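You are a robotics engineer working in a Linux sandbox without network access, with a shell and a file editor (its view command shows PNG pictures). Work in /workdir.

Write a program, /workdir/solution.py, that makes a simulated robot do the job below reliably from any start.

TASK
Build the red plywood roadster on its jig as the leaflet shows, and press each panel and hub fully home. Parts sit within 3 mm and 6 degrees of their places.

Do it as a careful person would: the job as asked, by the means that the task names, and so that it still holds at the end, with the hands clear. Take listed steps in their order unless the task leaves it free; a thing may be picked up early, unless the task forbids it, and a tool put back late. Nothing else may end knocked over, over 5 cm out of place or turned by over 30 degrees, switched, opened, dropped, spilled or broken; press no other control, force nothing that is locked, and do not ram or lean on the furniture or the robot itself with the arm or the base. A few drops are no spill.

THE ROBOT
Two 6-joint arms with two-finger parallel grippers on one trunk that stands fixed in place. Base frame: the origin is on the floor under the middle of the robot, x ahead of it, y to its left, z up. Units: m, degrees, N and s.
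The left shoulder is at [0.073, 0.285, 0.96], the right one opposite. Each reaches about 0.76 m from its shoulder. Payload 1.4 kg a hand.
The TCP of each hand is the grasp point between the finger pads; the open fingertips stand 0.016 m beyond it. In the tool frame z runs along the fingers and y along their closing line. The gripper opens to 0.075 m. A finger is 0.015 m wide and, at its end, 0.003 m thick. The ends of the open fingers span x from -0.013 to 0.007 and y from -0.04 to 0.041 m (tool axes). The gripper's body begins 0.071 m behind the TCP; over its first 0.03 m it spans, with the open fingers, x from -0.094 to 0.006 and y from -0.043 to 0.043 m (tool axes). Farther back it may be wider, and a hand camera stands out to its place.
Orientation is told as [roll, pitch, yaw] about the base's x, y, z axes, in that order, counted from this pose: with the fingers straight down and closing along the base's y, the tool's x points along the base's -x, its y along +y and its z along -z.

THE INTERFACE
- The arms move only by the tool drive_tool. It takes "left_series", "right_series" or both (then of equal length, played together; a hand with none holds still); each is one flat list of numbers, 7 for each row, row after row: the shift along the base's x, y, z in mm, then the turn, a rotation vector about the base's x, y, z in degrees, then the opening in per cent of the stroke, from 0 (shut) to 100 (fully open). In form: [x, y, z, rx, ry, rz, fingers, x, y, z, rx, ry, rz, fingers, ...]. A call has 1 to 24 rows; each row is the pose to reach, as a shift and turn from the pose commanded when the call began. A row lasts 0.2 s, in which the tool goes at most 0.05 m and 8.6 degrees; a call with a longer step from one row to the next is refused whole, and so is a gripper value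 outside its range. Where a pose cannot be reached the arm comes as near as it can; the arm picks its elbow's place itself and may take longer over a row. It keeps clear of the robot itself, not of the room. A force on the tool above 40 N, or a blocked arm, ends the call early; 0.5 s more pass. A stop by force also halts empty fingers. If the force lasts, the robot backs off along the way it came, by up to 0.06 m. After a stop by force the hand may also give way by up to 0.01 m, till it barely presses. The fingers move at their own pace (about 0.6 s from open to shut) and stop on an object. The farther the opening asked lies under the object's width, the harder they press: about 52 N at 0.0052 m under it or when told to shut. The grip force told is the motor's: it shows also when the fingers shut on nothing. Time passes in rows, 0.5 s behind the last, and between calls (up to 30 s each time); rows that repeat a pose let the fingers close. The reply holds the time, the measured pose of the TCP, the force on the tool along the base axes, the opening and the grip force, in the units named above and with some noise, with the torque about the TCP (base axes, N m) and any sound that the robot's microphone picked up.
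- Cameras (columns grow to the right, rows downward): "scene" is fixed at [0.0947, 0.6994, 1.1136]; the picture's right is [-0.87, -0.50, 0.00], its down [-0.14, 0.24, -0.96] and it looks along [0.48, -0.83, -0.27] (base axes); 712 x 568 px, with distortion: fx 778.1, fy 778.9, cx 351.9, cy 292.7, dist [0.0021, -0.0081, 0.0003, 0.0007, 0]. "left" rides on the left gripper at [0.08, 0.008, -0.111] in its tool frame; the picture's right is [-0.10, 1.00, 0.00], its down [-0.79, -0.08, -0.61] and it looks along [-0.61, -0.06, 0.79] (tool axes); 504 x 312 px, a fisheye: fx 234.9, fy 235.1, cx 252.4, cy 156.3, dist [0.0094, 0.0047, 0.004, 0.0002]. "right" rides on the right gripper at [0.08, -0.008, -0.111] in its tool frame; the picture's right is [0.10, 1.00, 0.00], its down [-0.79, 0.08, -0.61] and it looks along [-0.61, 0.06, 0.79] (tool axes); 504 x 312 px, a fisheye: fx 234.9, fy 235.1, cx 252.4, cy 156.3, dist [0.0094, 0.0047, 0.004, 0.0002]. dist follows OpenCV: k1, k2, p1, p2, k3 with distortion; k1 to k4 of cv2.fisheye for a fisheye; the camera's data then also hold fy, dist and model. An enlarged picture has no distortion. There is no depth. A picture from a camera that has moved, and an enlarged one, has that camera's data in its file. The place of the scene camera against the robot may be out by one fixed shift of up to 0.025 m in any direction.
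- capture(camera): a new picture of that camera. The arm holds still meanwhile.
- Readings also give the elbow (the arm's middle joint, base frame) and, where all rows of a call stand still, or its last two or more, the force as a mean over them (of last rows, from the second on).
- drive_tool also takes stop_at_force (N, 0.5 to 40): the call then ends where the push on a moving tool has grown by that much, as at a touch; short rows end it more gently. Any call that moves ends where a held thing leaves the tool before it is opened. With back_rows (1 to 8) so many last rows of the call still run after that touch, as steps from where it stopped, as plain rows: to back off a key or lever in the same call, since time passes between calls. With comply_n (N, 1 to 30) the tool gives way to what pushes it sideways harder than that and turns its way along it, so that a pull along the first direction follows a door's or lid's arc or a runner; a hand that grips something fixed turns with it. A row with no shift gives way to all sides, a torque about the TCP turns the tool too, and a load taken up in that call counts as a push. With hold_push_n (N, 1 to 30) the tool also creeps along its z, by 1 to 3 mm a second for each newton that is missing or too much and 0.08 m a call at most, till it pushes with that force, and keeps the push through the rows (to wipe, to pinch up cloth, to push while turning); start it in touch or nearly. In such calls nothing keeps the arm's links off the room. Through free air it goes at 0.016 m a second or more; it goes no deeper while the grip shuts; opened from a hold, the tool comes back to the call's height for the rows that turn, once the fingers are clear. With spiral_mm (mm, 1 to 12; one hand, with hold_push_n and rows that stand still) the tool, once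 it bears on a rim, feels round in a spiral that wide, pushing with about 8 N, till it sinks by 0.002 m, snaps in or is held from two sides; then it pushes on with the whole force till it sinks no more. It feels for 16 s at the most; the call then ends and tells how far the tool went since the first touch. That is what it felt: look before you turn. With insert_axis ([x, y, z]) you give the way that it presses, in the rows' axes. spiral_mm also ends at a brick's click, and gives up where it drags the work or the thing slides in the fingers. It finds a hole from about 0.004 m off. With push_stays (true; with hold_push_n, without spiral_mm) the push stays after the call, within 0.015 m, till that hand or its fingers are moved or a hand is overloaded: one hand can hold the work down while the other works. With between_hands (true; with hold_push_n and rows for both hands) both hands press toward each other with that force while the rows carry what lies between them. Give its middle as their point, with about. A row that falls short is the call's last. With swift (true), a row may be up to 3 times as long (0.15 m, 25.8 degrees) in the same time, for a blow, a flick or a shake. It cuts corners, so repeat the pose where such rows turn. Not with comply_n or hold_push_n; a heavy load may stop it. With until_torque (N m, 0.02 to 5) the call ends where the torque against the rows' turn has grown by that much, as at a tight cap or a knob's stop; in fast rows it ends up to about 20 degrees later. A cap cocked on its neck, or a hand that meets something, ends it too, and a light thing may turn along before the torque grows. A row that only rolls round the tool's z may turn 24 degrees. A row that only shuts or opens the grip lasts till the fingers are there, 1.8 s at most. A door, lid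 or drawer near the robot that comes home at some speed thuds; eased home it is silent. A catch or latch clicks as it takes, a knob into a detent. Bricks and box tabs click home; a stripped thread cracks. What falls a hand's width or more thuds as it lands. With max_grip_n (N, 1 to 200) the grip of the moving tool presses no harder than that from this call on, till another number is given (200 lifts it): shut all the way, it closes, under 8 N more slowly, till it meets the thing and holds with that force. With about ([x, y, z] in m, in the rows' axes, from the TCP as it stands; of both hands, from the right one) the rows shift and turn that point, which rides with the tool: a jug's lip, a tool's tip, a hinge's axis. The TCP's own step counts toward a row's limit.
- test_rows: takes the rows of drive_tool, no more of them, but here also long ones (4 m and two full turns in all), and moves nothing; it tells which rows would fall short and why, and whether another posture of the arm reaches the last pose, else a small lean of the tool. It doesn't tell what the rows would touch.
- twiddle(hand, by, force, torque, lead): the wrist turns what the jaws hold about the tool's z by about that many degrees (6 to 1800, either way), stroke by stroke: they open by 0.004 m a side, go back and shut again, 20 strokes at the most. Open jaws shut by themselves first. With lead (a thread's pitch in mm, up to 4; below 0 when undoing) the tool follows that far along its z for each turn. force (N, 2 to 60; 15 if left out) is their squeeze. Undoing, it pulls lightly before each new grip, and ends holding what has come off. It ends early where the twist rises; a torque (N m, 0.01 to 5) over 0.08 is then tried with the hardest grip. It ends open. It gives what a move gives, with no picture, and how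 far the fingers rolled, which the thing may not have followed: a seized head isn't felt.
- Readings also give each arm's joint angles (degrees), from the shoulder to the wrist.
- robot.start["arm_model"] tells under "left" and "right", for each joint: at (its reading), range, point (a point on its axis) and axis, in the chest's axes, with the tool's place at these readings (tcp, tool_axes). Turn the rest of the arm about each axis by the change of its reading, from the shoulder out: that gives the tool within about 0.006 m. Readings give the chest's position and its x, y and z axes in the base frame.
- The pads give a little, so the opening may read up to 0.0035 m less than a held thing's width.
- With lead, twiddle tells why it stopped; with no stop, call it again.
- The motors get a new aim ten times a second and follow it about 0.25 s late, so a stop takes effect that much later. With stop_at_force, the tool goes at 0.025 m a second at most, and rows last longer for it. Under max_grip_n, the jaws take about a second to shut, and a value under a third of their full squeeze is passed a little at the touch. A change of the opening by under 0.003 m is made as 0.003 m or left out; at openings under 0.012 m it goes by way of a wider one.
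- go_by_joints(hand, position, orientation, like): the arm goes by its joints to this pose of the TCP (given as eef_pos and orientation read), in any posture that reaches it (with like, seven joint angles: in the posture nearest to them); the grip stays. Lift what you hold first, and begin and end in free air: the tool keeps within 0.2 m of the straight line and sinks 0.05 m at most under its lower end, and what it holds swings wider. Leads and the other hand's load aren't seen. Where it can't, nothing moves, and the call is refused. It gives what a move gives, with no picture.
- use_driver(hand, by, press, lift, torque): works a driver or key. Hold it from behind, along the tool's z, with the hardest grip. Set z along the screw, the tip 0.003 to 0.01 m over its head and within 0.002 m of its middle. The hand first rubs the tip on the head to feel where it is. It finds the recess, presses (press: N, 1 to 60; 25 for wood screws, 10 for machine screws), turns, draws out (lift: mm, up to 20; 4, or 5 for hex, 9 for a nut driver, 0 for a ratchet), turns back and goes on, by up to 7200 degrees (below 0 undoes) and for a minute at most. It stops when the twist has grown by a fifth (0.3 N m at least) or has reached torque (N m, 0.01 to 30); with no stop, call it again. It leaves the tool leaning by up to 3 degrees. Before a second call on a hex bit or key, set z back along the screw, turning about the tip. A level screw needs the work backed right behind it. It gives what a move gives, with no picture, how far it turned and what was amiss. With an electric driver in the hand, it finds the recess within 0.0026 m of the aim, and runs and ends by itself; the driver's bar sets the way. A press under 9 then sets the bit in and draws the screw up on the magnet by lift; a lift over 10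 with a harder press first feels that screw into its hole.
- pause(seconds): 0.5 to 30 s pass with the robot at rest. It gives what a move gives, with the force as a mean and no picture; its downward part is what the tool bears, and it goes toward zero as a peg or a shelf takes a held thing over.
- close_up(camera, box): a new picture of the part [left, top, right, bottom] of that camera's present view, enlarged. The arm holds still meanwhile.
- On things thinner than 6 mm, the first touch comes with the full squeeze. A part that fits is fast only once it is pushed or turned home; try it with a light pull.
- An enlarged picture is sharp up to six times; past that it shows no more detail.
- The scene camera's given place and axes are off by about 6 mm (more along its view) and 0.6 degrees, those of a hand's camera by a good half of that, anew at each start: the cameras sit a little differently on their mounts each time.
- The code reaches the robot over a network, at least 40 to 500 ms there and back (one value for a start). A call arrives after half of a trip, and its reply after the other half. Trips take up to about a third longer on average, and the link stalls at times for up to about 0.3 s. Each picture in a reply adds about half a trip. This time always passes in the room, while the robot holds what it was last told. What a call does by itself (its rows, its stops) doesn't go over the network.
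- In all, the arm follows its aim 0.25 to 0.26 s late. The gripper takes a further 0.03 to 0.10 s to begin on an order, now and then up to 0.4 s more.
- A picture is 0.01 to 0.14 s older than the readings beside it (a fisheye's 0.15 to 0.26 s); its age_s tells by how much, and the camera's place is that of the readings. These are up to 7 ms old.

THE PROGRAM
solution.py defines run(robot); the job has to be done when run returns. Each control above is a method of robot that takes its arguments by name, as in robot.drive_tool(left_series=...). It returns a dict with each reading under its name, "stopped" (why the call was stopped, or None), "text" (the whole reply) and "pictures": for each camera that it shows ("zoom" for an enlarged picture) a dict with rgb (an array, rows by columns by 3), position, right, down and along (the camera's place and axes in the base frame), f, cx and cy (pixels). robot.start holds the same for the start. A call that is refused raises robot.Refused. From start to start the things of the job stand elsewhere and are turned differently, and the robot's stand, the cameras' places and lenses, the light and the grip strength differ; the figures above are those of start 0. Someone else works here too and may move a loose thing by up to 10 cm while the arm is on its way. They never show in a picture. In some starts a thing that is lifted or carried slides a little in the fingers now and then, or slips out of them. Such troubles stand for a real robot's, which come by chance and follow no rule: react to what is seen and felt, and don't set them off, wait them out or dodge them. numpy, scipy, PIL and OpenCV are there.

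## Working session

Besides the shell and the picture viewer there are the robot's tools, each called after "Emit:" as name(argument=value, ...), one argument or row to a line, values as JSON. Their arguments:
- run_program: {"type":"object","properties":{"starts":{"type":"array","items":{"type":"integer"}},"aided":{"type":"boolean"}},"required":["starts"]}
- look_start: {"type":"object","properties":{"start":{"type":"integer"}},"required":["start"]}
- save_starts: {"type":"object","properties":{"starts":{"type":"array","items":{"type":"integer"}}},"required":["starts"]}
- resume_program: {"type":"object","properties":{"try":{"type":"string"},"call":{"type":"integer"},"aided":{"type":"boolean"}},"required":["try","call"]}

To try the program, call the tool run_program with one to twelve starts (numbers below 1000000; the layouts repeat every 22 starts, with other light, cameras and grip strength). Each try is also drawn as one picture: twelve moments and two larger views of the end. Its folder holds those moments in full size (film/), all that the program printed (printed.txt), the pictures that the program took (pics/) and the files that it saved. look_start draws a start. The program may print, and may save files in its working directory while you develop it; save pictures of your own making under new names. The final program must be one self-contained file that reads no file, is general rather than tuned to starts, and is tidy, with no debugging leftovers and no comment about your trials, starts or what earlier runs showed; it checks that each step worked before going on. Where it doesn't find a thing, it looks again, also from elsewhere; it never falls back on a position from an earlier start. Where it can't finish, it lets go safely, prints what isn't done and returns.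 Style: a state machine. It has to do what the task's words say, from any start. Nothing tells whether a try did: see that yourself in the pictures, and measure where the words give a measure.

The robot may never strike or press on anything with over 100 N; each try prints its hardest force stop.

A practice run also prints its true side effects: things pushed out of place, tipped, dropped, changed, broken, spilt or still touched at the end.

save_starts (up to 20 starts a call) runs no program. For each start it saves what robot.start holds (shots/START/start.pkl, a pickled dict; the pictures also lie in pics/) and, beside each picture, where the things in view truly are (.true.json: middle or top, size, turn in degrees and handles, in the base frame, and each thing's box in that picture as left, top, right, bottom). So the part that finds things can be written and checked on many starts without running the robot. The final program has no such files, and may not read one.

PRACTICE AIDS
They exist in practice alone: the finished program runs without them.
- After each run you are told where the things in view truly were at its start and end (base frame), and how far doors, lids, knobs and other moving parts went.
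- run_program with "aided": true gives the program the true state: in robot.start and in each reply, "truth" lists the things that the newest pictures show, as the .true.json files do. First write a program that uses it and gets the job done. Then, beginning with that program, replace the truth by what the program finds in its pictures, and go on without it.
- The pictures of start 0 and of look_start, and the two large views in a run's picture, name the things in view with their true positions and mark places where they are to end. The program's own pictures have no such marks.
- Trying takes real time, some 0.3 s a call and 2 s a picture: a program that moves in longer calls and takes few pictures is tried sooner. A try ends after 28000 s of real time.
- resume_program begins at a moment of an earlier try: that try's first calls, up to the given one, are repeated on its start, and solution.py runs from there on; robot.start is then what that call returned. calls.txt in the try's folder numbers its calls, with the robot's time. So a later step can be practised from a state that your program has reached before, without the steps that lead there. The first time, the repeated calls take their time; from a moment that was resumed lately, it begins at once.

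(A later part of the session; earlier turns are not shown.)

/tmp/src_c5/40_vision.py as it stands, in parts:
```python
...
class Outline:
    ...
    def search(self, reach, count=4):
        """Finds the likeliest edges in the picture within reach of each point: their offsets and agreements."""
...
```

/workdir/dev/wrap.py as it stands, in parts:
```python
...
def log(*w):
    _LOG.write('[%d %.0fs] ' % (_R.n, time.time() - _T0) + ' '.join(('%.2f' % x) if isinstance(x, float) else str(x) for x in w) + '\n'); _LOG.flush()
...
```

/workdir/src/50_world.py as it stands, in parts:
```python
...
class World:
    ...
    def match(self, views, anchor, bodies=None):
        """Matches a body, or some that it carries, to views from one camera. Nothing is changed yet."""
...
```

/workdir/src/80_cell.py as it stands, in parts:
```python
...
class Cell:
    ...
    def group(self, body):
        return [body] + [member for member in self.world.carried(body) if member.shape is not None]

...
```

```bash
cd /workdir && cat > dev/sum.sh <<'E'
#!/bin/bash
# compact summary of runs: pushes per part, troubles
for r in "$@"; do echo "## $r"; python3 - $r <<'P'
import sys,re
out='';
for l in open(sys.argv[1]+'/log.txt'):
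    n=l.split()[0][1:];b=l.split('] ',1)[-1].strip()
    if b.startswith('== push '): w=b.split();out+=' %s%s'%(w[2],'*' if w[3]=='True' else '') if w[3]=='True' else '.'
    elif re.match(r"== [a-z ]+ [\d.]+ \[",b) and 'hub' not in b.split()[2:3] and not b.startswith(('== hold','== press')): out+='\n%5s %s %s'%(n,re.match(r"== ([a-z ]+) [\d.]+",b).group(0)[3:],''.join(x[0] for x in re.findall(r"'(\w+)'",b)))
    elif b.startswith('swept'): out+='~'
    elif b.startswith('STATE press_'): out+=' ['+b.split()[1][6:]+']'
    elif b.startswith('== final'): m=re.search(r'(True|False) (True|False) (.*)',b); out+=' =>'+('' if m.group(1)=='True' else 'UNSEEN')+re.sub(r'\s+',' ',m.group(3))
    elif b.startswith('TROUBLE') or 'Error' in b or 'Trouble:' in b: out+='\n      !! %s %s\n'%(n,b[:130])
    elif b.startswith('!!') and 'thud' in b: out+=' THUD@'+n
print(out.strip('\n'))
P
done
E
chmod +x dev/sum.sh; dev/sum.sh runs/028_start{3,5,8}; grep discover runs/028*/log.txt | cut -c10-90
```

```text
## runs/028_start3
## runs/028_start5
## runs/028_start8
start11/log.txt:[6 7s]   discover jig 0.91 428 [451.56 -53.08]
start11/log.txt:[7 11s]   discover wheel rack 0.68 279 [ 352.51 -272.6 ]
start11/log.txt:[8 20s]   discover cover stand 0.91 502 [ 524.03 -156.75]
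start11/log.txt:[9 21s]   discover deck stand 0.56 355 [ 588.08 -384.23]
start11/log.txt:[17 33s]   discover panel rack 0.74 605 [391.42 190.13]
start11/log.txt:[18 36s]   discover side rack 0.84 452 [588.5 220.6]
start11/log.txt:[38 65s]   discover wheel rack 0.75 187 [ 357.18 -272.74]
start3/log.txt:[6 6s]   discover jig 0.88 496 [ 471.38 -101.98]
start3/log.txt:[7 10s]   discover wheel rack 0.72 311 [ 377.41 -325.4 ]
start3/log.txt:[8 16s]   discover deck stand 0.93 420 [ 598.43 -452.95]
start3/log.txt:[16 25s]   discover panel rack 0.78 604 [382.47 153.44]
start3/log.txt:[17 28s]   discover side rack 0.86 516 [563.83 189.51]
start3/log.txt:[25 37s]   discover cover stand 0.90 551 [ 516.48 -333.35]
start5/log.txt:[6 7s]   discover jig 0.87 595 [ 521.07 -103.14]
start5/log.txt:[7 13s]   discover wheel rack 0.79 316 [ 423.13 -286.58]
start5/log.txt:[8 21s]   discover deck stand 0.92 446 [ 575.53 -459.24]
start5/log.txt:[16 30s]   discover panel rack 0.74 561 [414.77 154.96]
start5/log.txt:[17 32s]   discover side rack 0.90 523 [595.11 103.66]
start5/log.txt:[25 40s]   discover cover stand 0.86 408 [ 569.14 -251.89]
start8/log.txt:[6 7s]   discover jig 0.81 553 [ 505.35 -104.28]
start8/log.txt:[7 13s]   discover wheel rack 0.74 322 [ 433.78 -283.54]
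start8/log.txt:[8 17s]   discover panel rack 0.81 824 [456.38 202.1 ]
start8/log.txt:[9 19s]   discover side rack 0.78 487 [597.99  93.23]
start8/log.txt:[10 21s]   discover deck stand 0.90 194 [ 701.51 -400.48]
start8/log.txt:[25 37s]   discover cover stand 0.91 358 [ 636.51 -275.83]Traceback (most recent call last):
  File "<stdin>", line 4, in <module>
IndexError: list index out of range
Traceback (most recent call last):
  File "<stdin>", line 4, in <module>
IndexError: list index out of range
Traceback (most recent call last):
  File "<stdin>", line 4, in <module>
IndexError: list index out of range
```

View /workdir/runs/028_start8/film.png

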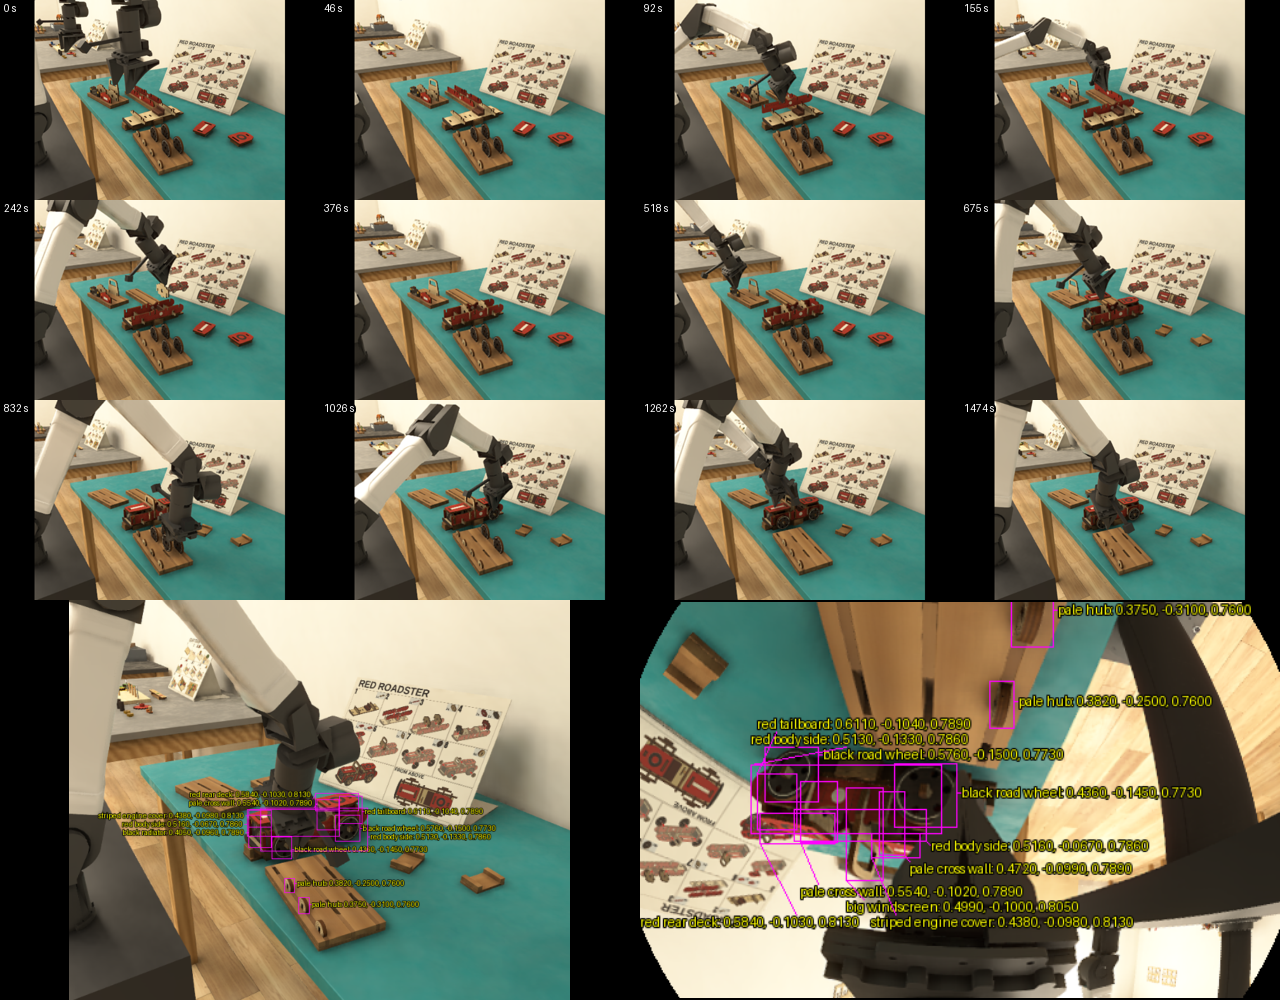

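```bash
cd /workdir && sed -i "s/    n=l.split()\[0\]\[1:\];/    if not l.strip(): continue\n    n=l.split()[0][1:];/" dev/sum.sh; dev/sum.sh runs/028_start{3,5,8}; sed -n '/== rear left hub/,$p' runs/028_start8/log.txt | grep -v -E 'see (chassis|wheel rack)' | cut -c1-140 | sed 's/  */ /g' | head -120
```

```text
## runs/028_start3
   33 left side 3.90 ll~ 10* =>[0. 0. 0. 0. 0. 0.]
   89 right side 5.70 ll... 26* =>[-0. -0. -0. 0. 0. 0.]
  145 rear wall 3.50 rr 10* =>[-0. 0. -0. -0. 0. -0.]
  201 front wall 4.40 ll~~~. 15* =>[-0. -0. -0. -0. 0.1 0.1]
  263 tailboard 3.70 rr.. 20* =>[ 0. -0. 0. -0. -0. -0.]
  320 radiator 3.80 ll~. 15* =>[ 0. 0. -0. -0. 0. -0.]
  380 rear deck 3.20 rr~ 10* =>[-0. -0. 0.1 -0. 0. 0.1]
  430 engine cover 2.50 rr~...... 47* =>[-0. 0. 0.1 -0. -0.1 0. ]
  500 windscreen 4.70 ll
      !! run_path>.Trouble: <run_path>.Trouble: the left arm stopped: stopped in row 4 (left hand): the held thing left the tool; the commanded pose is now th
## runs/028_start5
   33 left side 5.00 ll~.... 32* =>[-0. -0. 0. 0.1 0. -0. ]
   99 right side 7.50 ll~~....... =>[ 0.2 0.1 1. 0.4 0.8 -0. ] [again]. 15* =>[-0. -0.1 0. -0. 0. -0. ]
  209 rear wall 3.60 rr.. 20* =>[ 0. -0. -0. 0. 0. -0.]
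  270 front wall 5.50 ll~. 15* =>[ 0. 0. -0. 0. 0. 0.]
  340 tailboard 4.30 rr~~.. 20* =>[ 0. -0. -0. 0. -0. 0.]
  414 radiator 4.00 ll~.. 20* =>[-0. 0. -0. 0.1 0. 0. ]
  473 rear deck 3.40 rr~... 26* =>[ 0. -0. 0.1 0. 0. -0. ]
  531 engine cover 2.70 rr..... 39* =>[-0. -0. 0.1 0. -0. -0.1]
  587 windscreen 5.70 ll~~~~~~~~~~
      !! run_path>.Trouble: <run_path>.Trouble: the windscreen does not go in
## runs/028_start8
   33 left side 5.40 ll 10* =>[-0. 0. 0. 0.1 0. -0. ]
   98 right side 9.70 ll~ 10* =>[ 0. 0. 0. 0. 0. -0.]
  154 rear wall 4.60 rr~~.. 20* =>[ 0. 0. -0. 0. 0. 0.]
  219 front wall 5.40 ll.. 20* =>[ 0. 0. -0. 0. 0. 0.]
  285 tailboard 4.60 rr~~~~~~~~~.. 20* =>[ 0. -0. -0. 0. 0. 0.]
  386 radiator 4.00 ll. 15* =>[ 0. 0. 0. 0. -0. -0.1]
  454 rear deck 4.60 rr. 15* =>[-0. 0.1 0.1 0.1 0. -0.2]
  501 engine cover 3.50 rr~.... 32* =>[ 0. 0. 0.1 0. -0.1 0.1]
  567 windscreen 5.80 ll.. 20* =>[ 0. -0. 0. -0. 0.1 0.2]
  628 rear left wheel 4.50 rr~ =>[ 0.2 -0.1 -0.5 0. -0.7 -0.1]
  737 rear right wheel 3.50 rr~ =>[-0.3 -0.5 -1. 0.1 -2.3 0.1]
  789 front left wheel 3.20 rr =>[-0.1 0.2 -0.7 -0.1 0. -0. ]
  834 front right wheel 3.10 rr~ =>[-0.4 0. -0.9 0. 0.8 0. ]
  883 rear left hub 7.20 rr =>[-0.4 5.5 -0.2 -8.4 -0.1 -0.2] [hub].. =>[ 0.2 2.6 0.2 0.6 -0.3 -0.2] [hub].. =>[ 0.2 2.7 0.2 0.1 -0.1 -0.1] [hub]... =>[ 0.1 3. 0.2 0.2 -0.2 -1.1]
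 1057 rear right hub 6.10 rr
      !! run_path>.Trouble: <run_path>.Trouble: the fingers missed the hub
[883 1173s] == rear left hub 7.20 ['right', 'right']
[883 1173s] STATE pick rear left hub t=1151
[884 1175s] travel right 0.00 16.60
[887 1178s] see hub F q0.87 s16 m0 [ 0.1 -0.1 -0.1 -0. -0.2 -0. ]
[888 1179s] see hub S q0.89 s72 m0 [-0. 0.1 0.1 -0.1 0.2 0. ]
[889 1179s] see hub Z q0.65 s37 m1 [-0.1 -0.3 0.3 0. 0.1 -0.1]
[890 1180s] servo r [ 0.2 0.3 1.4 0.1 0.3 -0.1] -> [ 0.2 0.3 1.4 0.1 0.3 -0.1] n 0
[892 1182s] see hub S q0.93 s39 m0 [ 0. -0. 0. -0.1 -0. 0. ]
[893 1182s] see hub Z q0.73 s33 m0 [-0. 0. -0. 0. 0. -0.]
[898 1186s] servo r [-0.3 -1. -1.3 -0. -0.4 -0.2] -> [-0.6 0.4 -0.5 0.3 -0.5 -0.1] n 5
[899 1187s] == width 4.80 6
[901 1191s] STATE carry rear left hub t=1182
[902 1192s] see hub S q0.87 s66 m1 [-0.5 -0.3 0.3 -0.9 0.2 0.3]
[903 1192s] see hub Z q0.94 s32 m2 [ 0.1 -0.1 -0.4 -0.1 -0.1 -0.3]
[903 1192s] held off plan by [ 0.04 0.04 0.68 0.05 -0.66 0.06]
[903 1192s] ['right', 'right'] 4.35
[903 1192s] STATE offer rear left hub t=1182
[903 1193s] travel right 0.00 27.60
[906 1200s] see hub F q0.85 s10 m1 BAD [ 0.2 -0. 0.1 -0.1 -0.2 0. ]
[907 1201s] see hub S q0.87 s103 m2 [ 0.7 -0.1 -0.5 -0. 0.1 -0.2]
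[908 1202s] see hub Z q0.98 s30 m0 [0. 0. 0. 0. 0. 0.]
[910 1205s] see hub S q0.00 s0 m0 BAD [0. 0. 0. 0. 0. 0.]
[911 1206s] see hub Z q0.42 s42 m1 BAD [-0.2 0.1 0.1 -0.1 0.1 0. ]
[913 1209s] servo r [-1.8 -0.6 -3.7 0.1 0.2 0.1] -> [ 0.2 -0.5 -0.3 -0. -0.1 -0. ] n 2
[914 1210s] see hub S q0.00 s0 m0 BAD [0. 0. 0. 0. 0. 0.]
[915 1211s] see hub Z q0.49 s40 m0 [-0.1 -0. 0. -0.1 0.1 -0. ]
[919 1216s] servo r [ 0.7 -1.1 -0.6 -0.1 -0.4 -0. ] -> [-0.2 -0.5 0.1 0.2 0.1 0.2] n 4
[919 1216s] STATE insert rear left hub t=1204
[921 1218s] see hub S q0.00 s0 m0 BAD [0. 0. 0. 0. 0. 0.]
[922 1220s] see hub Z q0.48 s38 m0 [ 0.1 0. -0.1 -0. -0.1 -0.1]
[922 1220s] gate 9.10 [ 0.5 4.5 -0.1 -2.2 -0.3 -0.9] [-0.51 0.1 -0.65]
[924 1224s] see hub S q0.00 s0 m0 BAD [0. 0. 0. 0. 0. 0.]
[925 1226s] see hub Z q0.38 s36 m0 BAD [ 0.1 -0. 0. -0.1 -0.1 0. ]
[925 1226s] gate end [-0.2 3.1 -0.2 -2.8 -0.2 -0.4] [ 1.45 4.02 -0.12]
[925 1226s] STATE let_go rear left hub t=1208
[929 1235s] STATE check rear left hub t=1217
[930 1236s] see hub F q0.65 s22 m4 [-0.6 1.1 -0.8 -8.2 0. -0.2]
[931 1237s] see hub S q0.00 s0 m0 BAD [0. 0. 0. 0. 0. 0.]
[932 1238s] see hub Z q0.48 s77 m2 [ 0.2 0.2 0.7 -0.3 -0. -0.1]
[932 1238s] == final rear left hub True False [-0.4 5.5 -0.2 -8.4 -0.1 -0.2]
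[932 1238s] STATE press_hub rear left hub t=1217
[932 1238s] == press hub left 3.54 [ 0.32 0.77 -0.56 0.87 0. 0.5 0.38 -0.64 -0.66]
[932 1238s] travel right 0.00 20.20
[934 1241s] travel left 0.00 22.60
[936 1245s] see hub F q0.90 s48 m2 [ 0.5 0.3 -0.2 0.1 0.1 -0.1]
[937 1246s] see hub S q0.00 s0 m0 BAD [0. 0. 0. 0. 0. 0.]
[938 1247s] see hub Z q0.96 s108 m6 [-0.1 0.4 0.2 0.2 -0.1 0.1]
[939 1249s] == hold down 7.71 [[ -0. 0.5 -0.87]
 [-82. -3.24 66.61]]
[940 1250s] travel right 0.00 30.00
[945 1257s] see hub S q0.00 s0 m0 BAD [0. 0. 0. 0. 0. 0.]
[946 1259s] see hub Z q0.94 s63 m3 [ 0. 0.2 0.2 -0. 0.1 -0.1]
[949 1265s] servo l [ 0.1 -1.2 -1.1 -0.5 0.1 0.1] -> [-0.3 0.2 1. -0.2 0.2 -0.3] n 3
[950 1266s] see hub S q0.00 s0 m0 BAD [0. 0. 0. 0. 0. 0.]
[951 1267s] see hub Z q0.83 s62 m17 [ 0.1 -1.2 -0.2 -0.4 0.1 0.2]
[952 1269s] servo l [-1. -1.8 0.8 0.1 -0.3 -0.4] -> [-0.3 0.5 0.3 0. 0.1 0.4] n 1
[952 1269s] == before [ 0. 5.6 -0.3 -8.5 0.1 -0.4] [ 0.3 2.5 -0.2 -0. -0.1 -0.4]
[955 1275s] see hub S q0.00 s0 m0 BAD [0. 0. 0. 0. 0. 0.]
[956 1277s] see hub Z q0.90 s65 m2 [ 0.3 -0.5 0.2 0.8 0.6 -0.3]
[956 1277s] == touched [ 0.3 1.5 0.2 0.8 0.6 -0.3] [-1.2 2.5 0.9 0.8 0.1 0.2] [-6.67 6.78 1.68] [ 1.38 -0.4 19.44]
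[958 1282s] == push 10 False [ 0.3 1.5 0.2 0.8 0.6 -0.3] 15.60
[960 1287s] == push 15 False [ 0.3 1.5 0.2 0.8 0.6 -0.3] 15.60
[961 1287s] !! test_rows None ['left hand would fall short: row 1 (row 1: the arm would meet the other arm; short by 0.017 m and 3.0 degrees
[961 1287s] == pushed [-4.1 1.1 -3.1 1.8 0.6 0.2] [-2.7 3.8 1.4] [ 1.5 -1.7 17.9]
[967 1300s] travel right 0.00 30.00
[969 1304s] STATE check rear left hub t=1282
[970 1305s] see hub F q0.82 s52 m0 [ 0.2 1. -0.1 1.1 -1.6 0. ]
[971 1307s] see hub S q0.00 s0 m0 BAD [0. 0. 0. 0. 0. 0.]
[972 1307s] see hub Z q0.97 s108 m2 [-0.2 0.1 0.2 -1.5 0.7 -0.2]
[972 1307s] == final rear left hub True False [ 0.2 2.6 0.2 0.6 -0.3 -0.2]
[972 1307s] STATE press_hub rear left hub t=1282
[972 1308s] == press hub left 3.55 [ 0.32 0.77 -0.56 0.87 0. 0.5 0.38 -0.64 -0.66]
[973 1308s] travel left 0.00 18.30
[975 1311s] see hub F q0.84 s52 m0 [ 0. 0.2 0. 0. -0. 0. ]
[976 1312s] see hub S q0.00 s0 m0 BAD [0. 0. 0. 0. 0. 0.]
[977 1313s] see hub Z q0.97 s109 m2 [ 0. 0.1 -0.1 -0.3 0.1 0. ]
[978 1315s] == hold down 7.98 [[ -0. 0.5 -0.87]
 [-82. -3.24 66.61]]
[979 1316s] travel right 0.00 30.00
[984 1324s] see hub S q0.00 s0 m0 BAD [0. 0. 0. 0. 0. 0.]
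[985 1326s] see hub Z q0.96 s57 m8 [ 0. -0.5 0.1 0.2 0.1 0.1]
[990 1337s] servo l [-1.4 -3.2 -3.6 -1.2 0.2 -0.5] -> [-0.7 0.4 -0.7 -0.4 0.4 -0.3] n 5
[991 1339s] see hub S q0.00 s0 m0 BAD [0. 0. 0. 0. 0. 0.]
[992 1340s] see hub Z q0.95 s53 m4 [ 0. -1. -0.3 -0.1 0. 0.3]
[995 1348s] servo l [-1.4 -1.1 -0.5 0.1 -0. -0.3] -> [ 0. 0. -0.8 0.2 -0.2 0.3] n 3
[995 1348s] == before [ 0.2 2.6 0.2 0.4 0. -0.3] [ 0.1 3. 0.8 -0.2 0.2 -0.3]
[998 1357s] see hub S q0.00 s0 m0 BAD [0. 0. 0. 0. 0. 0.]
[999 1359s] see hub Z q0.90 s64 m1 [ 0.3 -0.6 0.1 0.4 0.4 0.3]
[999 1359s] == touched [0.3 1.4 0.1 0.4 0.4 0.3] [-1.2 2.1 -0.5 0.9 -0.1 0.7] [-6.65 7.24 2.04] [-0.47 -1.31 18.22]
[1001 1365s] == push 10 False [0.3 1.4 0.1 0.4 0.4 0.3] 15.60
[1003 1369s] !! drive_tool stopped in row 7 (left hand): the force on the tool passed its limit at 40 N (the readings are from after the sto
[1004 1370s] == push 15 False [0.3 1.4 0.1 0.4 0.4 0.3] 15.60
[1005 1370s] !! test_rows None ['left hand would fall short: row 1 (row 1: the arm would meet the other arm; short by 0.009 m and 2.0 degree
[1005 1370s] == pushed [-1.6 1.5 -5.4 2.1 0.2 1.1] [-0.2 1. 0.1] [-0.7 -1.2 3.2]
[1011 1383s] travel right 0.00 22.00
[1013 1387s] STATE check rear left hub t=1345
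[1014 1389s] see hub F q0.88 s43 m0 [ 0.1 1.2 0.1 1.6 -0.4 0.2]
[1015 1390s] see hub S q0.00 s0 m0 BAD [0. 0. 0. 0. 0. 0.]
[1016 1391s] see hub Z q0.98 s108 m1 [-0.1 0. 0.1 -1.6 -0.1 -0.8]
[1016 1391s] == final rear left hub True False [ 0.2 2.7 0.2 0.1 -0.1 -0.1]
[1016 1391s] STATE press_hub rear left hub t=1345
[1016 1391s] == press hub left 3.56 [ 0.32 0.77 -0.56 0.87 0. 0.5 0.38 -0.64 -0.66]
[1016 1391s] travel right 0.00 30.00
[1018 1394s] travel left 0.00 15.50
[1020 1396s] see hub F q0.84 s49 m0 [0.1 0.2 0. 0.1 0. 0. ]
[1021 1398s] see hub S q0.00 s0 m0 BAD [0. 0. 0. 0. 0. 0.]
[1022 1398s] see hub Z q0.98 s108 m0 [ 0. 0. -0. -0.1 0. -0. ]
[1023 1400s] == hold down 7.27 [[ -0. 0.5 -0.87]
 [-82. -3.24 66.61]]
[1024 1401s] travel right 0.00 30.00
[1029 1408s] see hub S q0.00 s0 m0 BAD [0. 0. 0. 0. 0. 0.]
[1030 1409s] see hub Z q0.94 s64 m11 [ 0. -1. -0.3 -0. 0.1 0.1]
[1032 1412s] servo l [-4.3 -6.4 -1.1 -0. 0. -0.6] -> [ 0.7 0.7 -0.3 -0.7 0.1 -0. ] n 2
[1033 1413s] see hub S q0.00 s0 m0 BAD [0. 0. 0. 0. 0. 0.]
[1034 1415s] see hub Z q0.91 s74 m1 [ 0. 0.1 0.1 0. 0.1 -0.1]
[1035 1416s] servo l [ 1.6 2.1 -0.5 -0.9 0.2 0.6] -> [ 0.6 0.6 -0.3 -1.4 0.4 -0.2] n 1
[1035 1416s] == before [ 0.2 2.5 0. 0.2 0.1 -0.3] [-0.5 2.4 0.3 1.4 -0.4 0.2]
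[1038 1424s] see hub S q0.00 s0 m0 BAD [0. 0. 0. 0. 0. 0.]
[1039 1425s] see hub Z q0.95 s48 m2 [ 0.3 -1.2 -0.1 0.4 0. 0.2]
[1039 1425s] == touched [ 0.3 1. -0.1 0.4 0.1 0.1] [ 1.9 1.6 0.1 0.4 -0.2 0.7] [-7.09 6.83 1.79] [-0.1 0. 1.59]
```

```bash
cd /workdir && for s in 3 5 8; do echo S$s; grep -E 'gate end|== push .* True|== [a-z ]+ [0-9.]+ \[' runs/028_start$s/log.txt | grep -v hub | sed 's/  */ /g; s/\[ /[/g; s/\[[0-9]* [0-9]*s\] //; s/== //' | awk '/gate end/{printf " | %s",substr($0,9);next} /^push/{printf " | %s",$0;next} {printf "\n%s %s",$1,$2}' | cut -c1-170; echo; done
```

```text
S3

left side |  [-0.4 0. 1.2 0.2 0.1 -0. ] [4.69 -5.69 2.46] | push 10 True [-1.4 -0.3 -0.8 0.4 0.2 -0.2] 5.70
right side |  [0.3 -0. 1. 0.1 -0.4 -0. ] [0.63 -1.68 6.5 ] | push 26 True [2. 0.4 1.1 0.1 -1. 0.1] 5.50
rear wall |  [0.1 0.1 1.1 -0. 0. -0.1] [2.8 1.19 9.33] | push 10 True [-0.4 0.5 -0.4 0.1 0.1 -0.1] 28.90
front wall |  [-0.2 0. 1.2 -0. 0.2 0.2] [3.91 -5.09 2.24] | push 15 True [0.7 1.1 -1.5 0. 0.1 0.3] 28.90
tailboard 3.70 |  [0. 0.1 1.2 0. -0. -0.1] [-6.35 -2.49 3.23] | push 20 True [0.4 0. -0.5 0.1 -0.5 -0.2] 10.90
radiator 3.80 |  [0.1 -0.2 1.1 0.1 -0. 0. ] [-4.91 7.65 3.12] | push 15 True [-0.6 -0.1 -0.1 0.2 -0.1 -0.1] 18.70
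rear deck |  [0.1 0.2 1.3 -0. -0.2 0.1] [-1.65 -0.3 5.16] | push 10 True [-0.8 1.6 0.2 -0. 0. 0.2] 54.60
engine cover |  [-0.1 0.3 1.4 0.1 -0.1 0.1] [-3.82 -2.46 4.44] | push 47 True [-0.5 0.8 -0.7 -0.4 -0.1 0.3] 54.90
windscreen 4.70

S5

left side |  [0.1 0.1 1.1 0.2 -0.3 -0.1] [-0.53 -0.64 5.48] | push 32 True [0.6 -2.1 1.4 -0.4 -1.4 -0.1] 5.30
right side |  [0.2 -0. 1. 0.1 -0.2 0.1] [4.71 -7.86 1.37] | push 15 True [-1. 1.9 -2.2 0.6 0.6 0.2] 5.60
rear wall |  [0.2 0. 1.1 0. 0.1 0.1] [5.35 1.88 3.05] | push 20 True [0.3 -1.3 -2. 0. 0.1 -0. ] 28.70
front wall |  [0.1 -0.2 1.1 -0. 0. 0. ] [0.21 -2.06 4.9 ] | push 15 True [-0.8 -1.5 -0.1 0.2 0.1 -0.1] 28.70
tailboard 4.30 |  [0.2 -0.2 1.1 0.1 0. 0.2] [-4.9 -2.48 3.54] | push 20 True [1.5 -2. -0.7 0.2 -0.4 0.1] 10.90
radiator 4.00 |  [-0.1 0.2 1. -0. 0. -0. ] [4.68 -6.21 1.6 ] | push 20 True [0.8 0.9 -0.9 0.2 -0.2 0.1] 18.80
rear deck |  [0.2 -0.1 1.3 0. -0. -0. ] [-3.58 -1.47 5.58] | push 26 True [1.2 -1.5 1.6 0.1 -0.4 -0.2] 54.50
engine cover |  [-0. -0. 1.1 -0. 0.3 -0.1] [-0.81 -0.38 6.7 ] | push 39 True [0.2 0.4 0.4 -0.3 0.3 -0. ] 54.80
windscreen 5.70

S8

left side |  [-0.2 0. 1.1 0.2 -0.4 0. ] [-1.63 1.65 6.7 ] | push 10 True [0.2 -0.8 0.7 0.2 -0.5 -0.1] 5.00
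right side |  [0.1 -0.2 1.1 -0.8 -0.4 0. ] [-6.56 8.12 5.61] | push 10 True [0.4 0.4 0.6 -0.5 -0.4 0. ] 5.50
rear wall |  [0.2 0.2 1.2 -0.1 0.1 0.1] [-0.3 0.12 5.22] | push 20 True [-0. 1.9 -0.4 -0.3 -0.1 0.3] 28.80
front wall |  [-0. -0.2 1.2 0. 0. 0.1] [-1.89 2.06 5.28] | push 20 True [-0.1 -0.8 -0. 0.2 -0.2 0.1] 28.80
tailboard 4.60 |  [0. 0.2 1.2 -0.1 -0.1 -0. ] [-0.25 -0.45 5.01] | push 20 True [0.4 0.8 -0.4 -0.4 -0.2 0.1] 10.80
radiator 4.00 |  [-0.1 -0.1 1.2 0.1 -0.1 -0.1] [1.69 -3.14 10.25] | push 15 True [0.3 -0.4 0.2 0.1 -0.1 -0.1] 18.70
rear deck |  [0.3 0.1 1.3 -0.4 -0.3 -0.2] [0.03 -0.74 3.99] | push 15 True [0.6 -0.4 -0.7 -0.3 -0.9 -0.3] 54.50
engine cover |  [0.3 0. 1.1 0.1 0.4 0.2] [1.76 1.2 4.7 ] | push 32 True [0.3 -0.5 -0.3 -0.1 0.4 0.3] 54.70
windscreen 5.80 |  [-0.5 0.1 1.2 0.1 0.2 0. ] [3.31 -4.01 0.81] | push 20 True [2.8 -0.2 -1.1 0.3 -2.1 0.5] 65.50
rear left |  [-0.1 -0.2 -0.3 -0.8 -0. 0.1] [0.87 2.24 -0.39]
rear right |  [-0.3 0.4 3.4 3.9 0.7 0.3] [-1.32 -0.77 -1.37]
front left |  [-0.2 -0.1 -0.6 -1.4 -0.1 -0.4] [-1.39 0.19 -0.78]
front right |  [0.6 0.2 0.5 0.5 -0.3 0.1] [-0.07 -3.15 -0.69] |  [-0.2 3.1 -0.2 -2.8 -0.2 -0.4] [1.45 4.02 -0.12]
hold down
hold down
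hold down
```

```bash
cd /workdir && wc -l src/* dev/*.py && ls runs | tail -20
```

```text
    96 src/10_geometry.py
   248 src/20_solids.py
   139 src/30_models.py
   208 src/40_vision.py
    71 src/45_search.py
    91 src/50_world.py
    81 src/55_kinematics.py
   277 src/60_arm.py
   234 src/70_planner.py
   138 src/80_cell.py
   361 src/90_job.py
    15 dev/a3.py
    23 dev/a7.py
    86 dev/ba.py
    40 dev/base0.py
    20 dev/base1.py
     6 dev/d1.py
     7 dev/d2.py
    39 dev/d3.py
    28 dev/d4.py
    17 dev/d5.py
    10 dev/d6.py
     9 dev/d7.py
     4 dev/d8.py
    22 dev/d9.py
    16 dev/e1.py
    13 dev/e10.py
     5 dev/e11.py
    11 dev/e12.py
    18 dev/e13.py
    15 dev/e14.py
     8 dev/e15.py
    22 dev/e2.py
    36 dev/e3.py
    39 dev/e4.py
    18 dev/e5.py
    29 dev/e6.py
    28 dev/e7.py
    16 dev/e8.py
    21 dev/e9.py
     6 dev/ed.py
    13 dev/f1.py
     5 dev/f2.py
     7 dev/f3.py
     6 dev/f4.py
     9 dev/f5.py
    44 dev/f6.py
    19 dev/fake.py
    50 dev/g1.py
     2 dev/ident.py
    18 dev/k0.py
    16 dev/k1.py
    36 dev/kin.py
    43 dev/lib.py
    17 dev/mont.py
     5 dev/mv.py
    14 dev/p1.py
    14 dev/p2.py
    20 dev/p3.py
    14 dev/plot.py
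   108 dev/pm.py
    12 dev/r1.py
    17 dev/r2.py
     8 dev/r3.py
    21 dev/r4.py
     8 dev/s1.py
    39 dev/s2.py
    21 dev/s3.py
    27 dev/sim.py
    11 dev/t1.py
    13 dev/t2.py
    13 dev/t3.py
    19 dev/t4.py
    65 dev/tools.py
    91 dev/wrap.py
  3396 total
020_start3
021_start3
022_start3
023_start0
023_start1
023_start11
023_start3
024_start3
025_start3
026_start3
027_start1
027_start11
027_start3
027_start4
027_start5
027_start8
028_start11
028_start3
028_start5
028_start8
```

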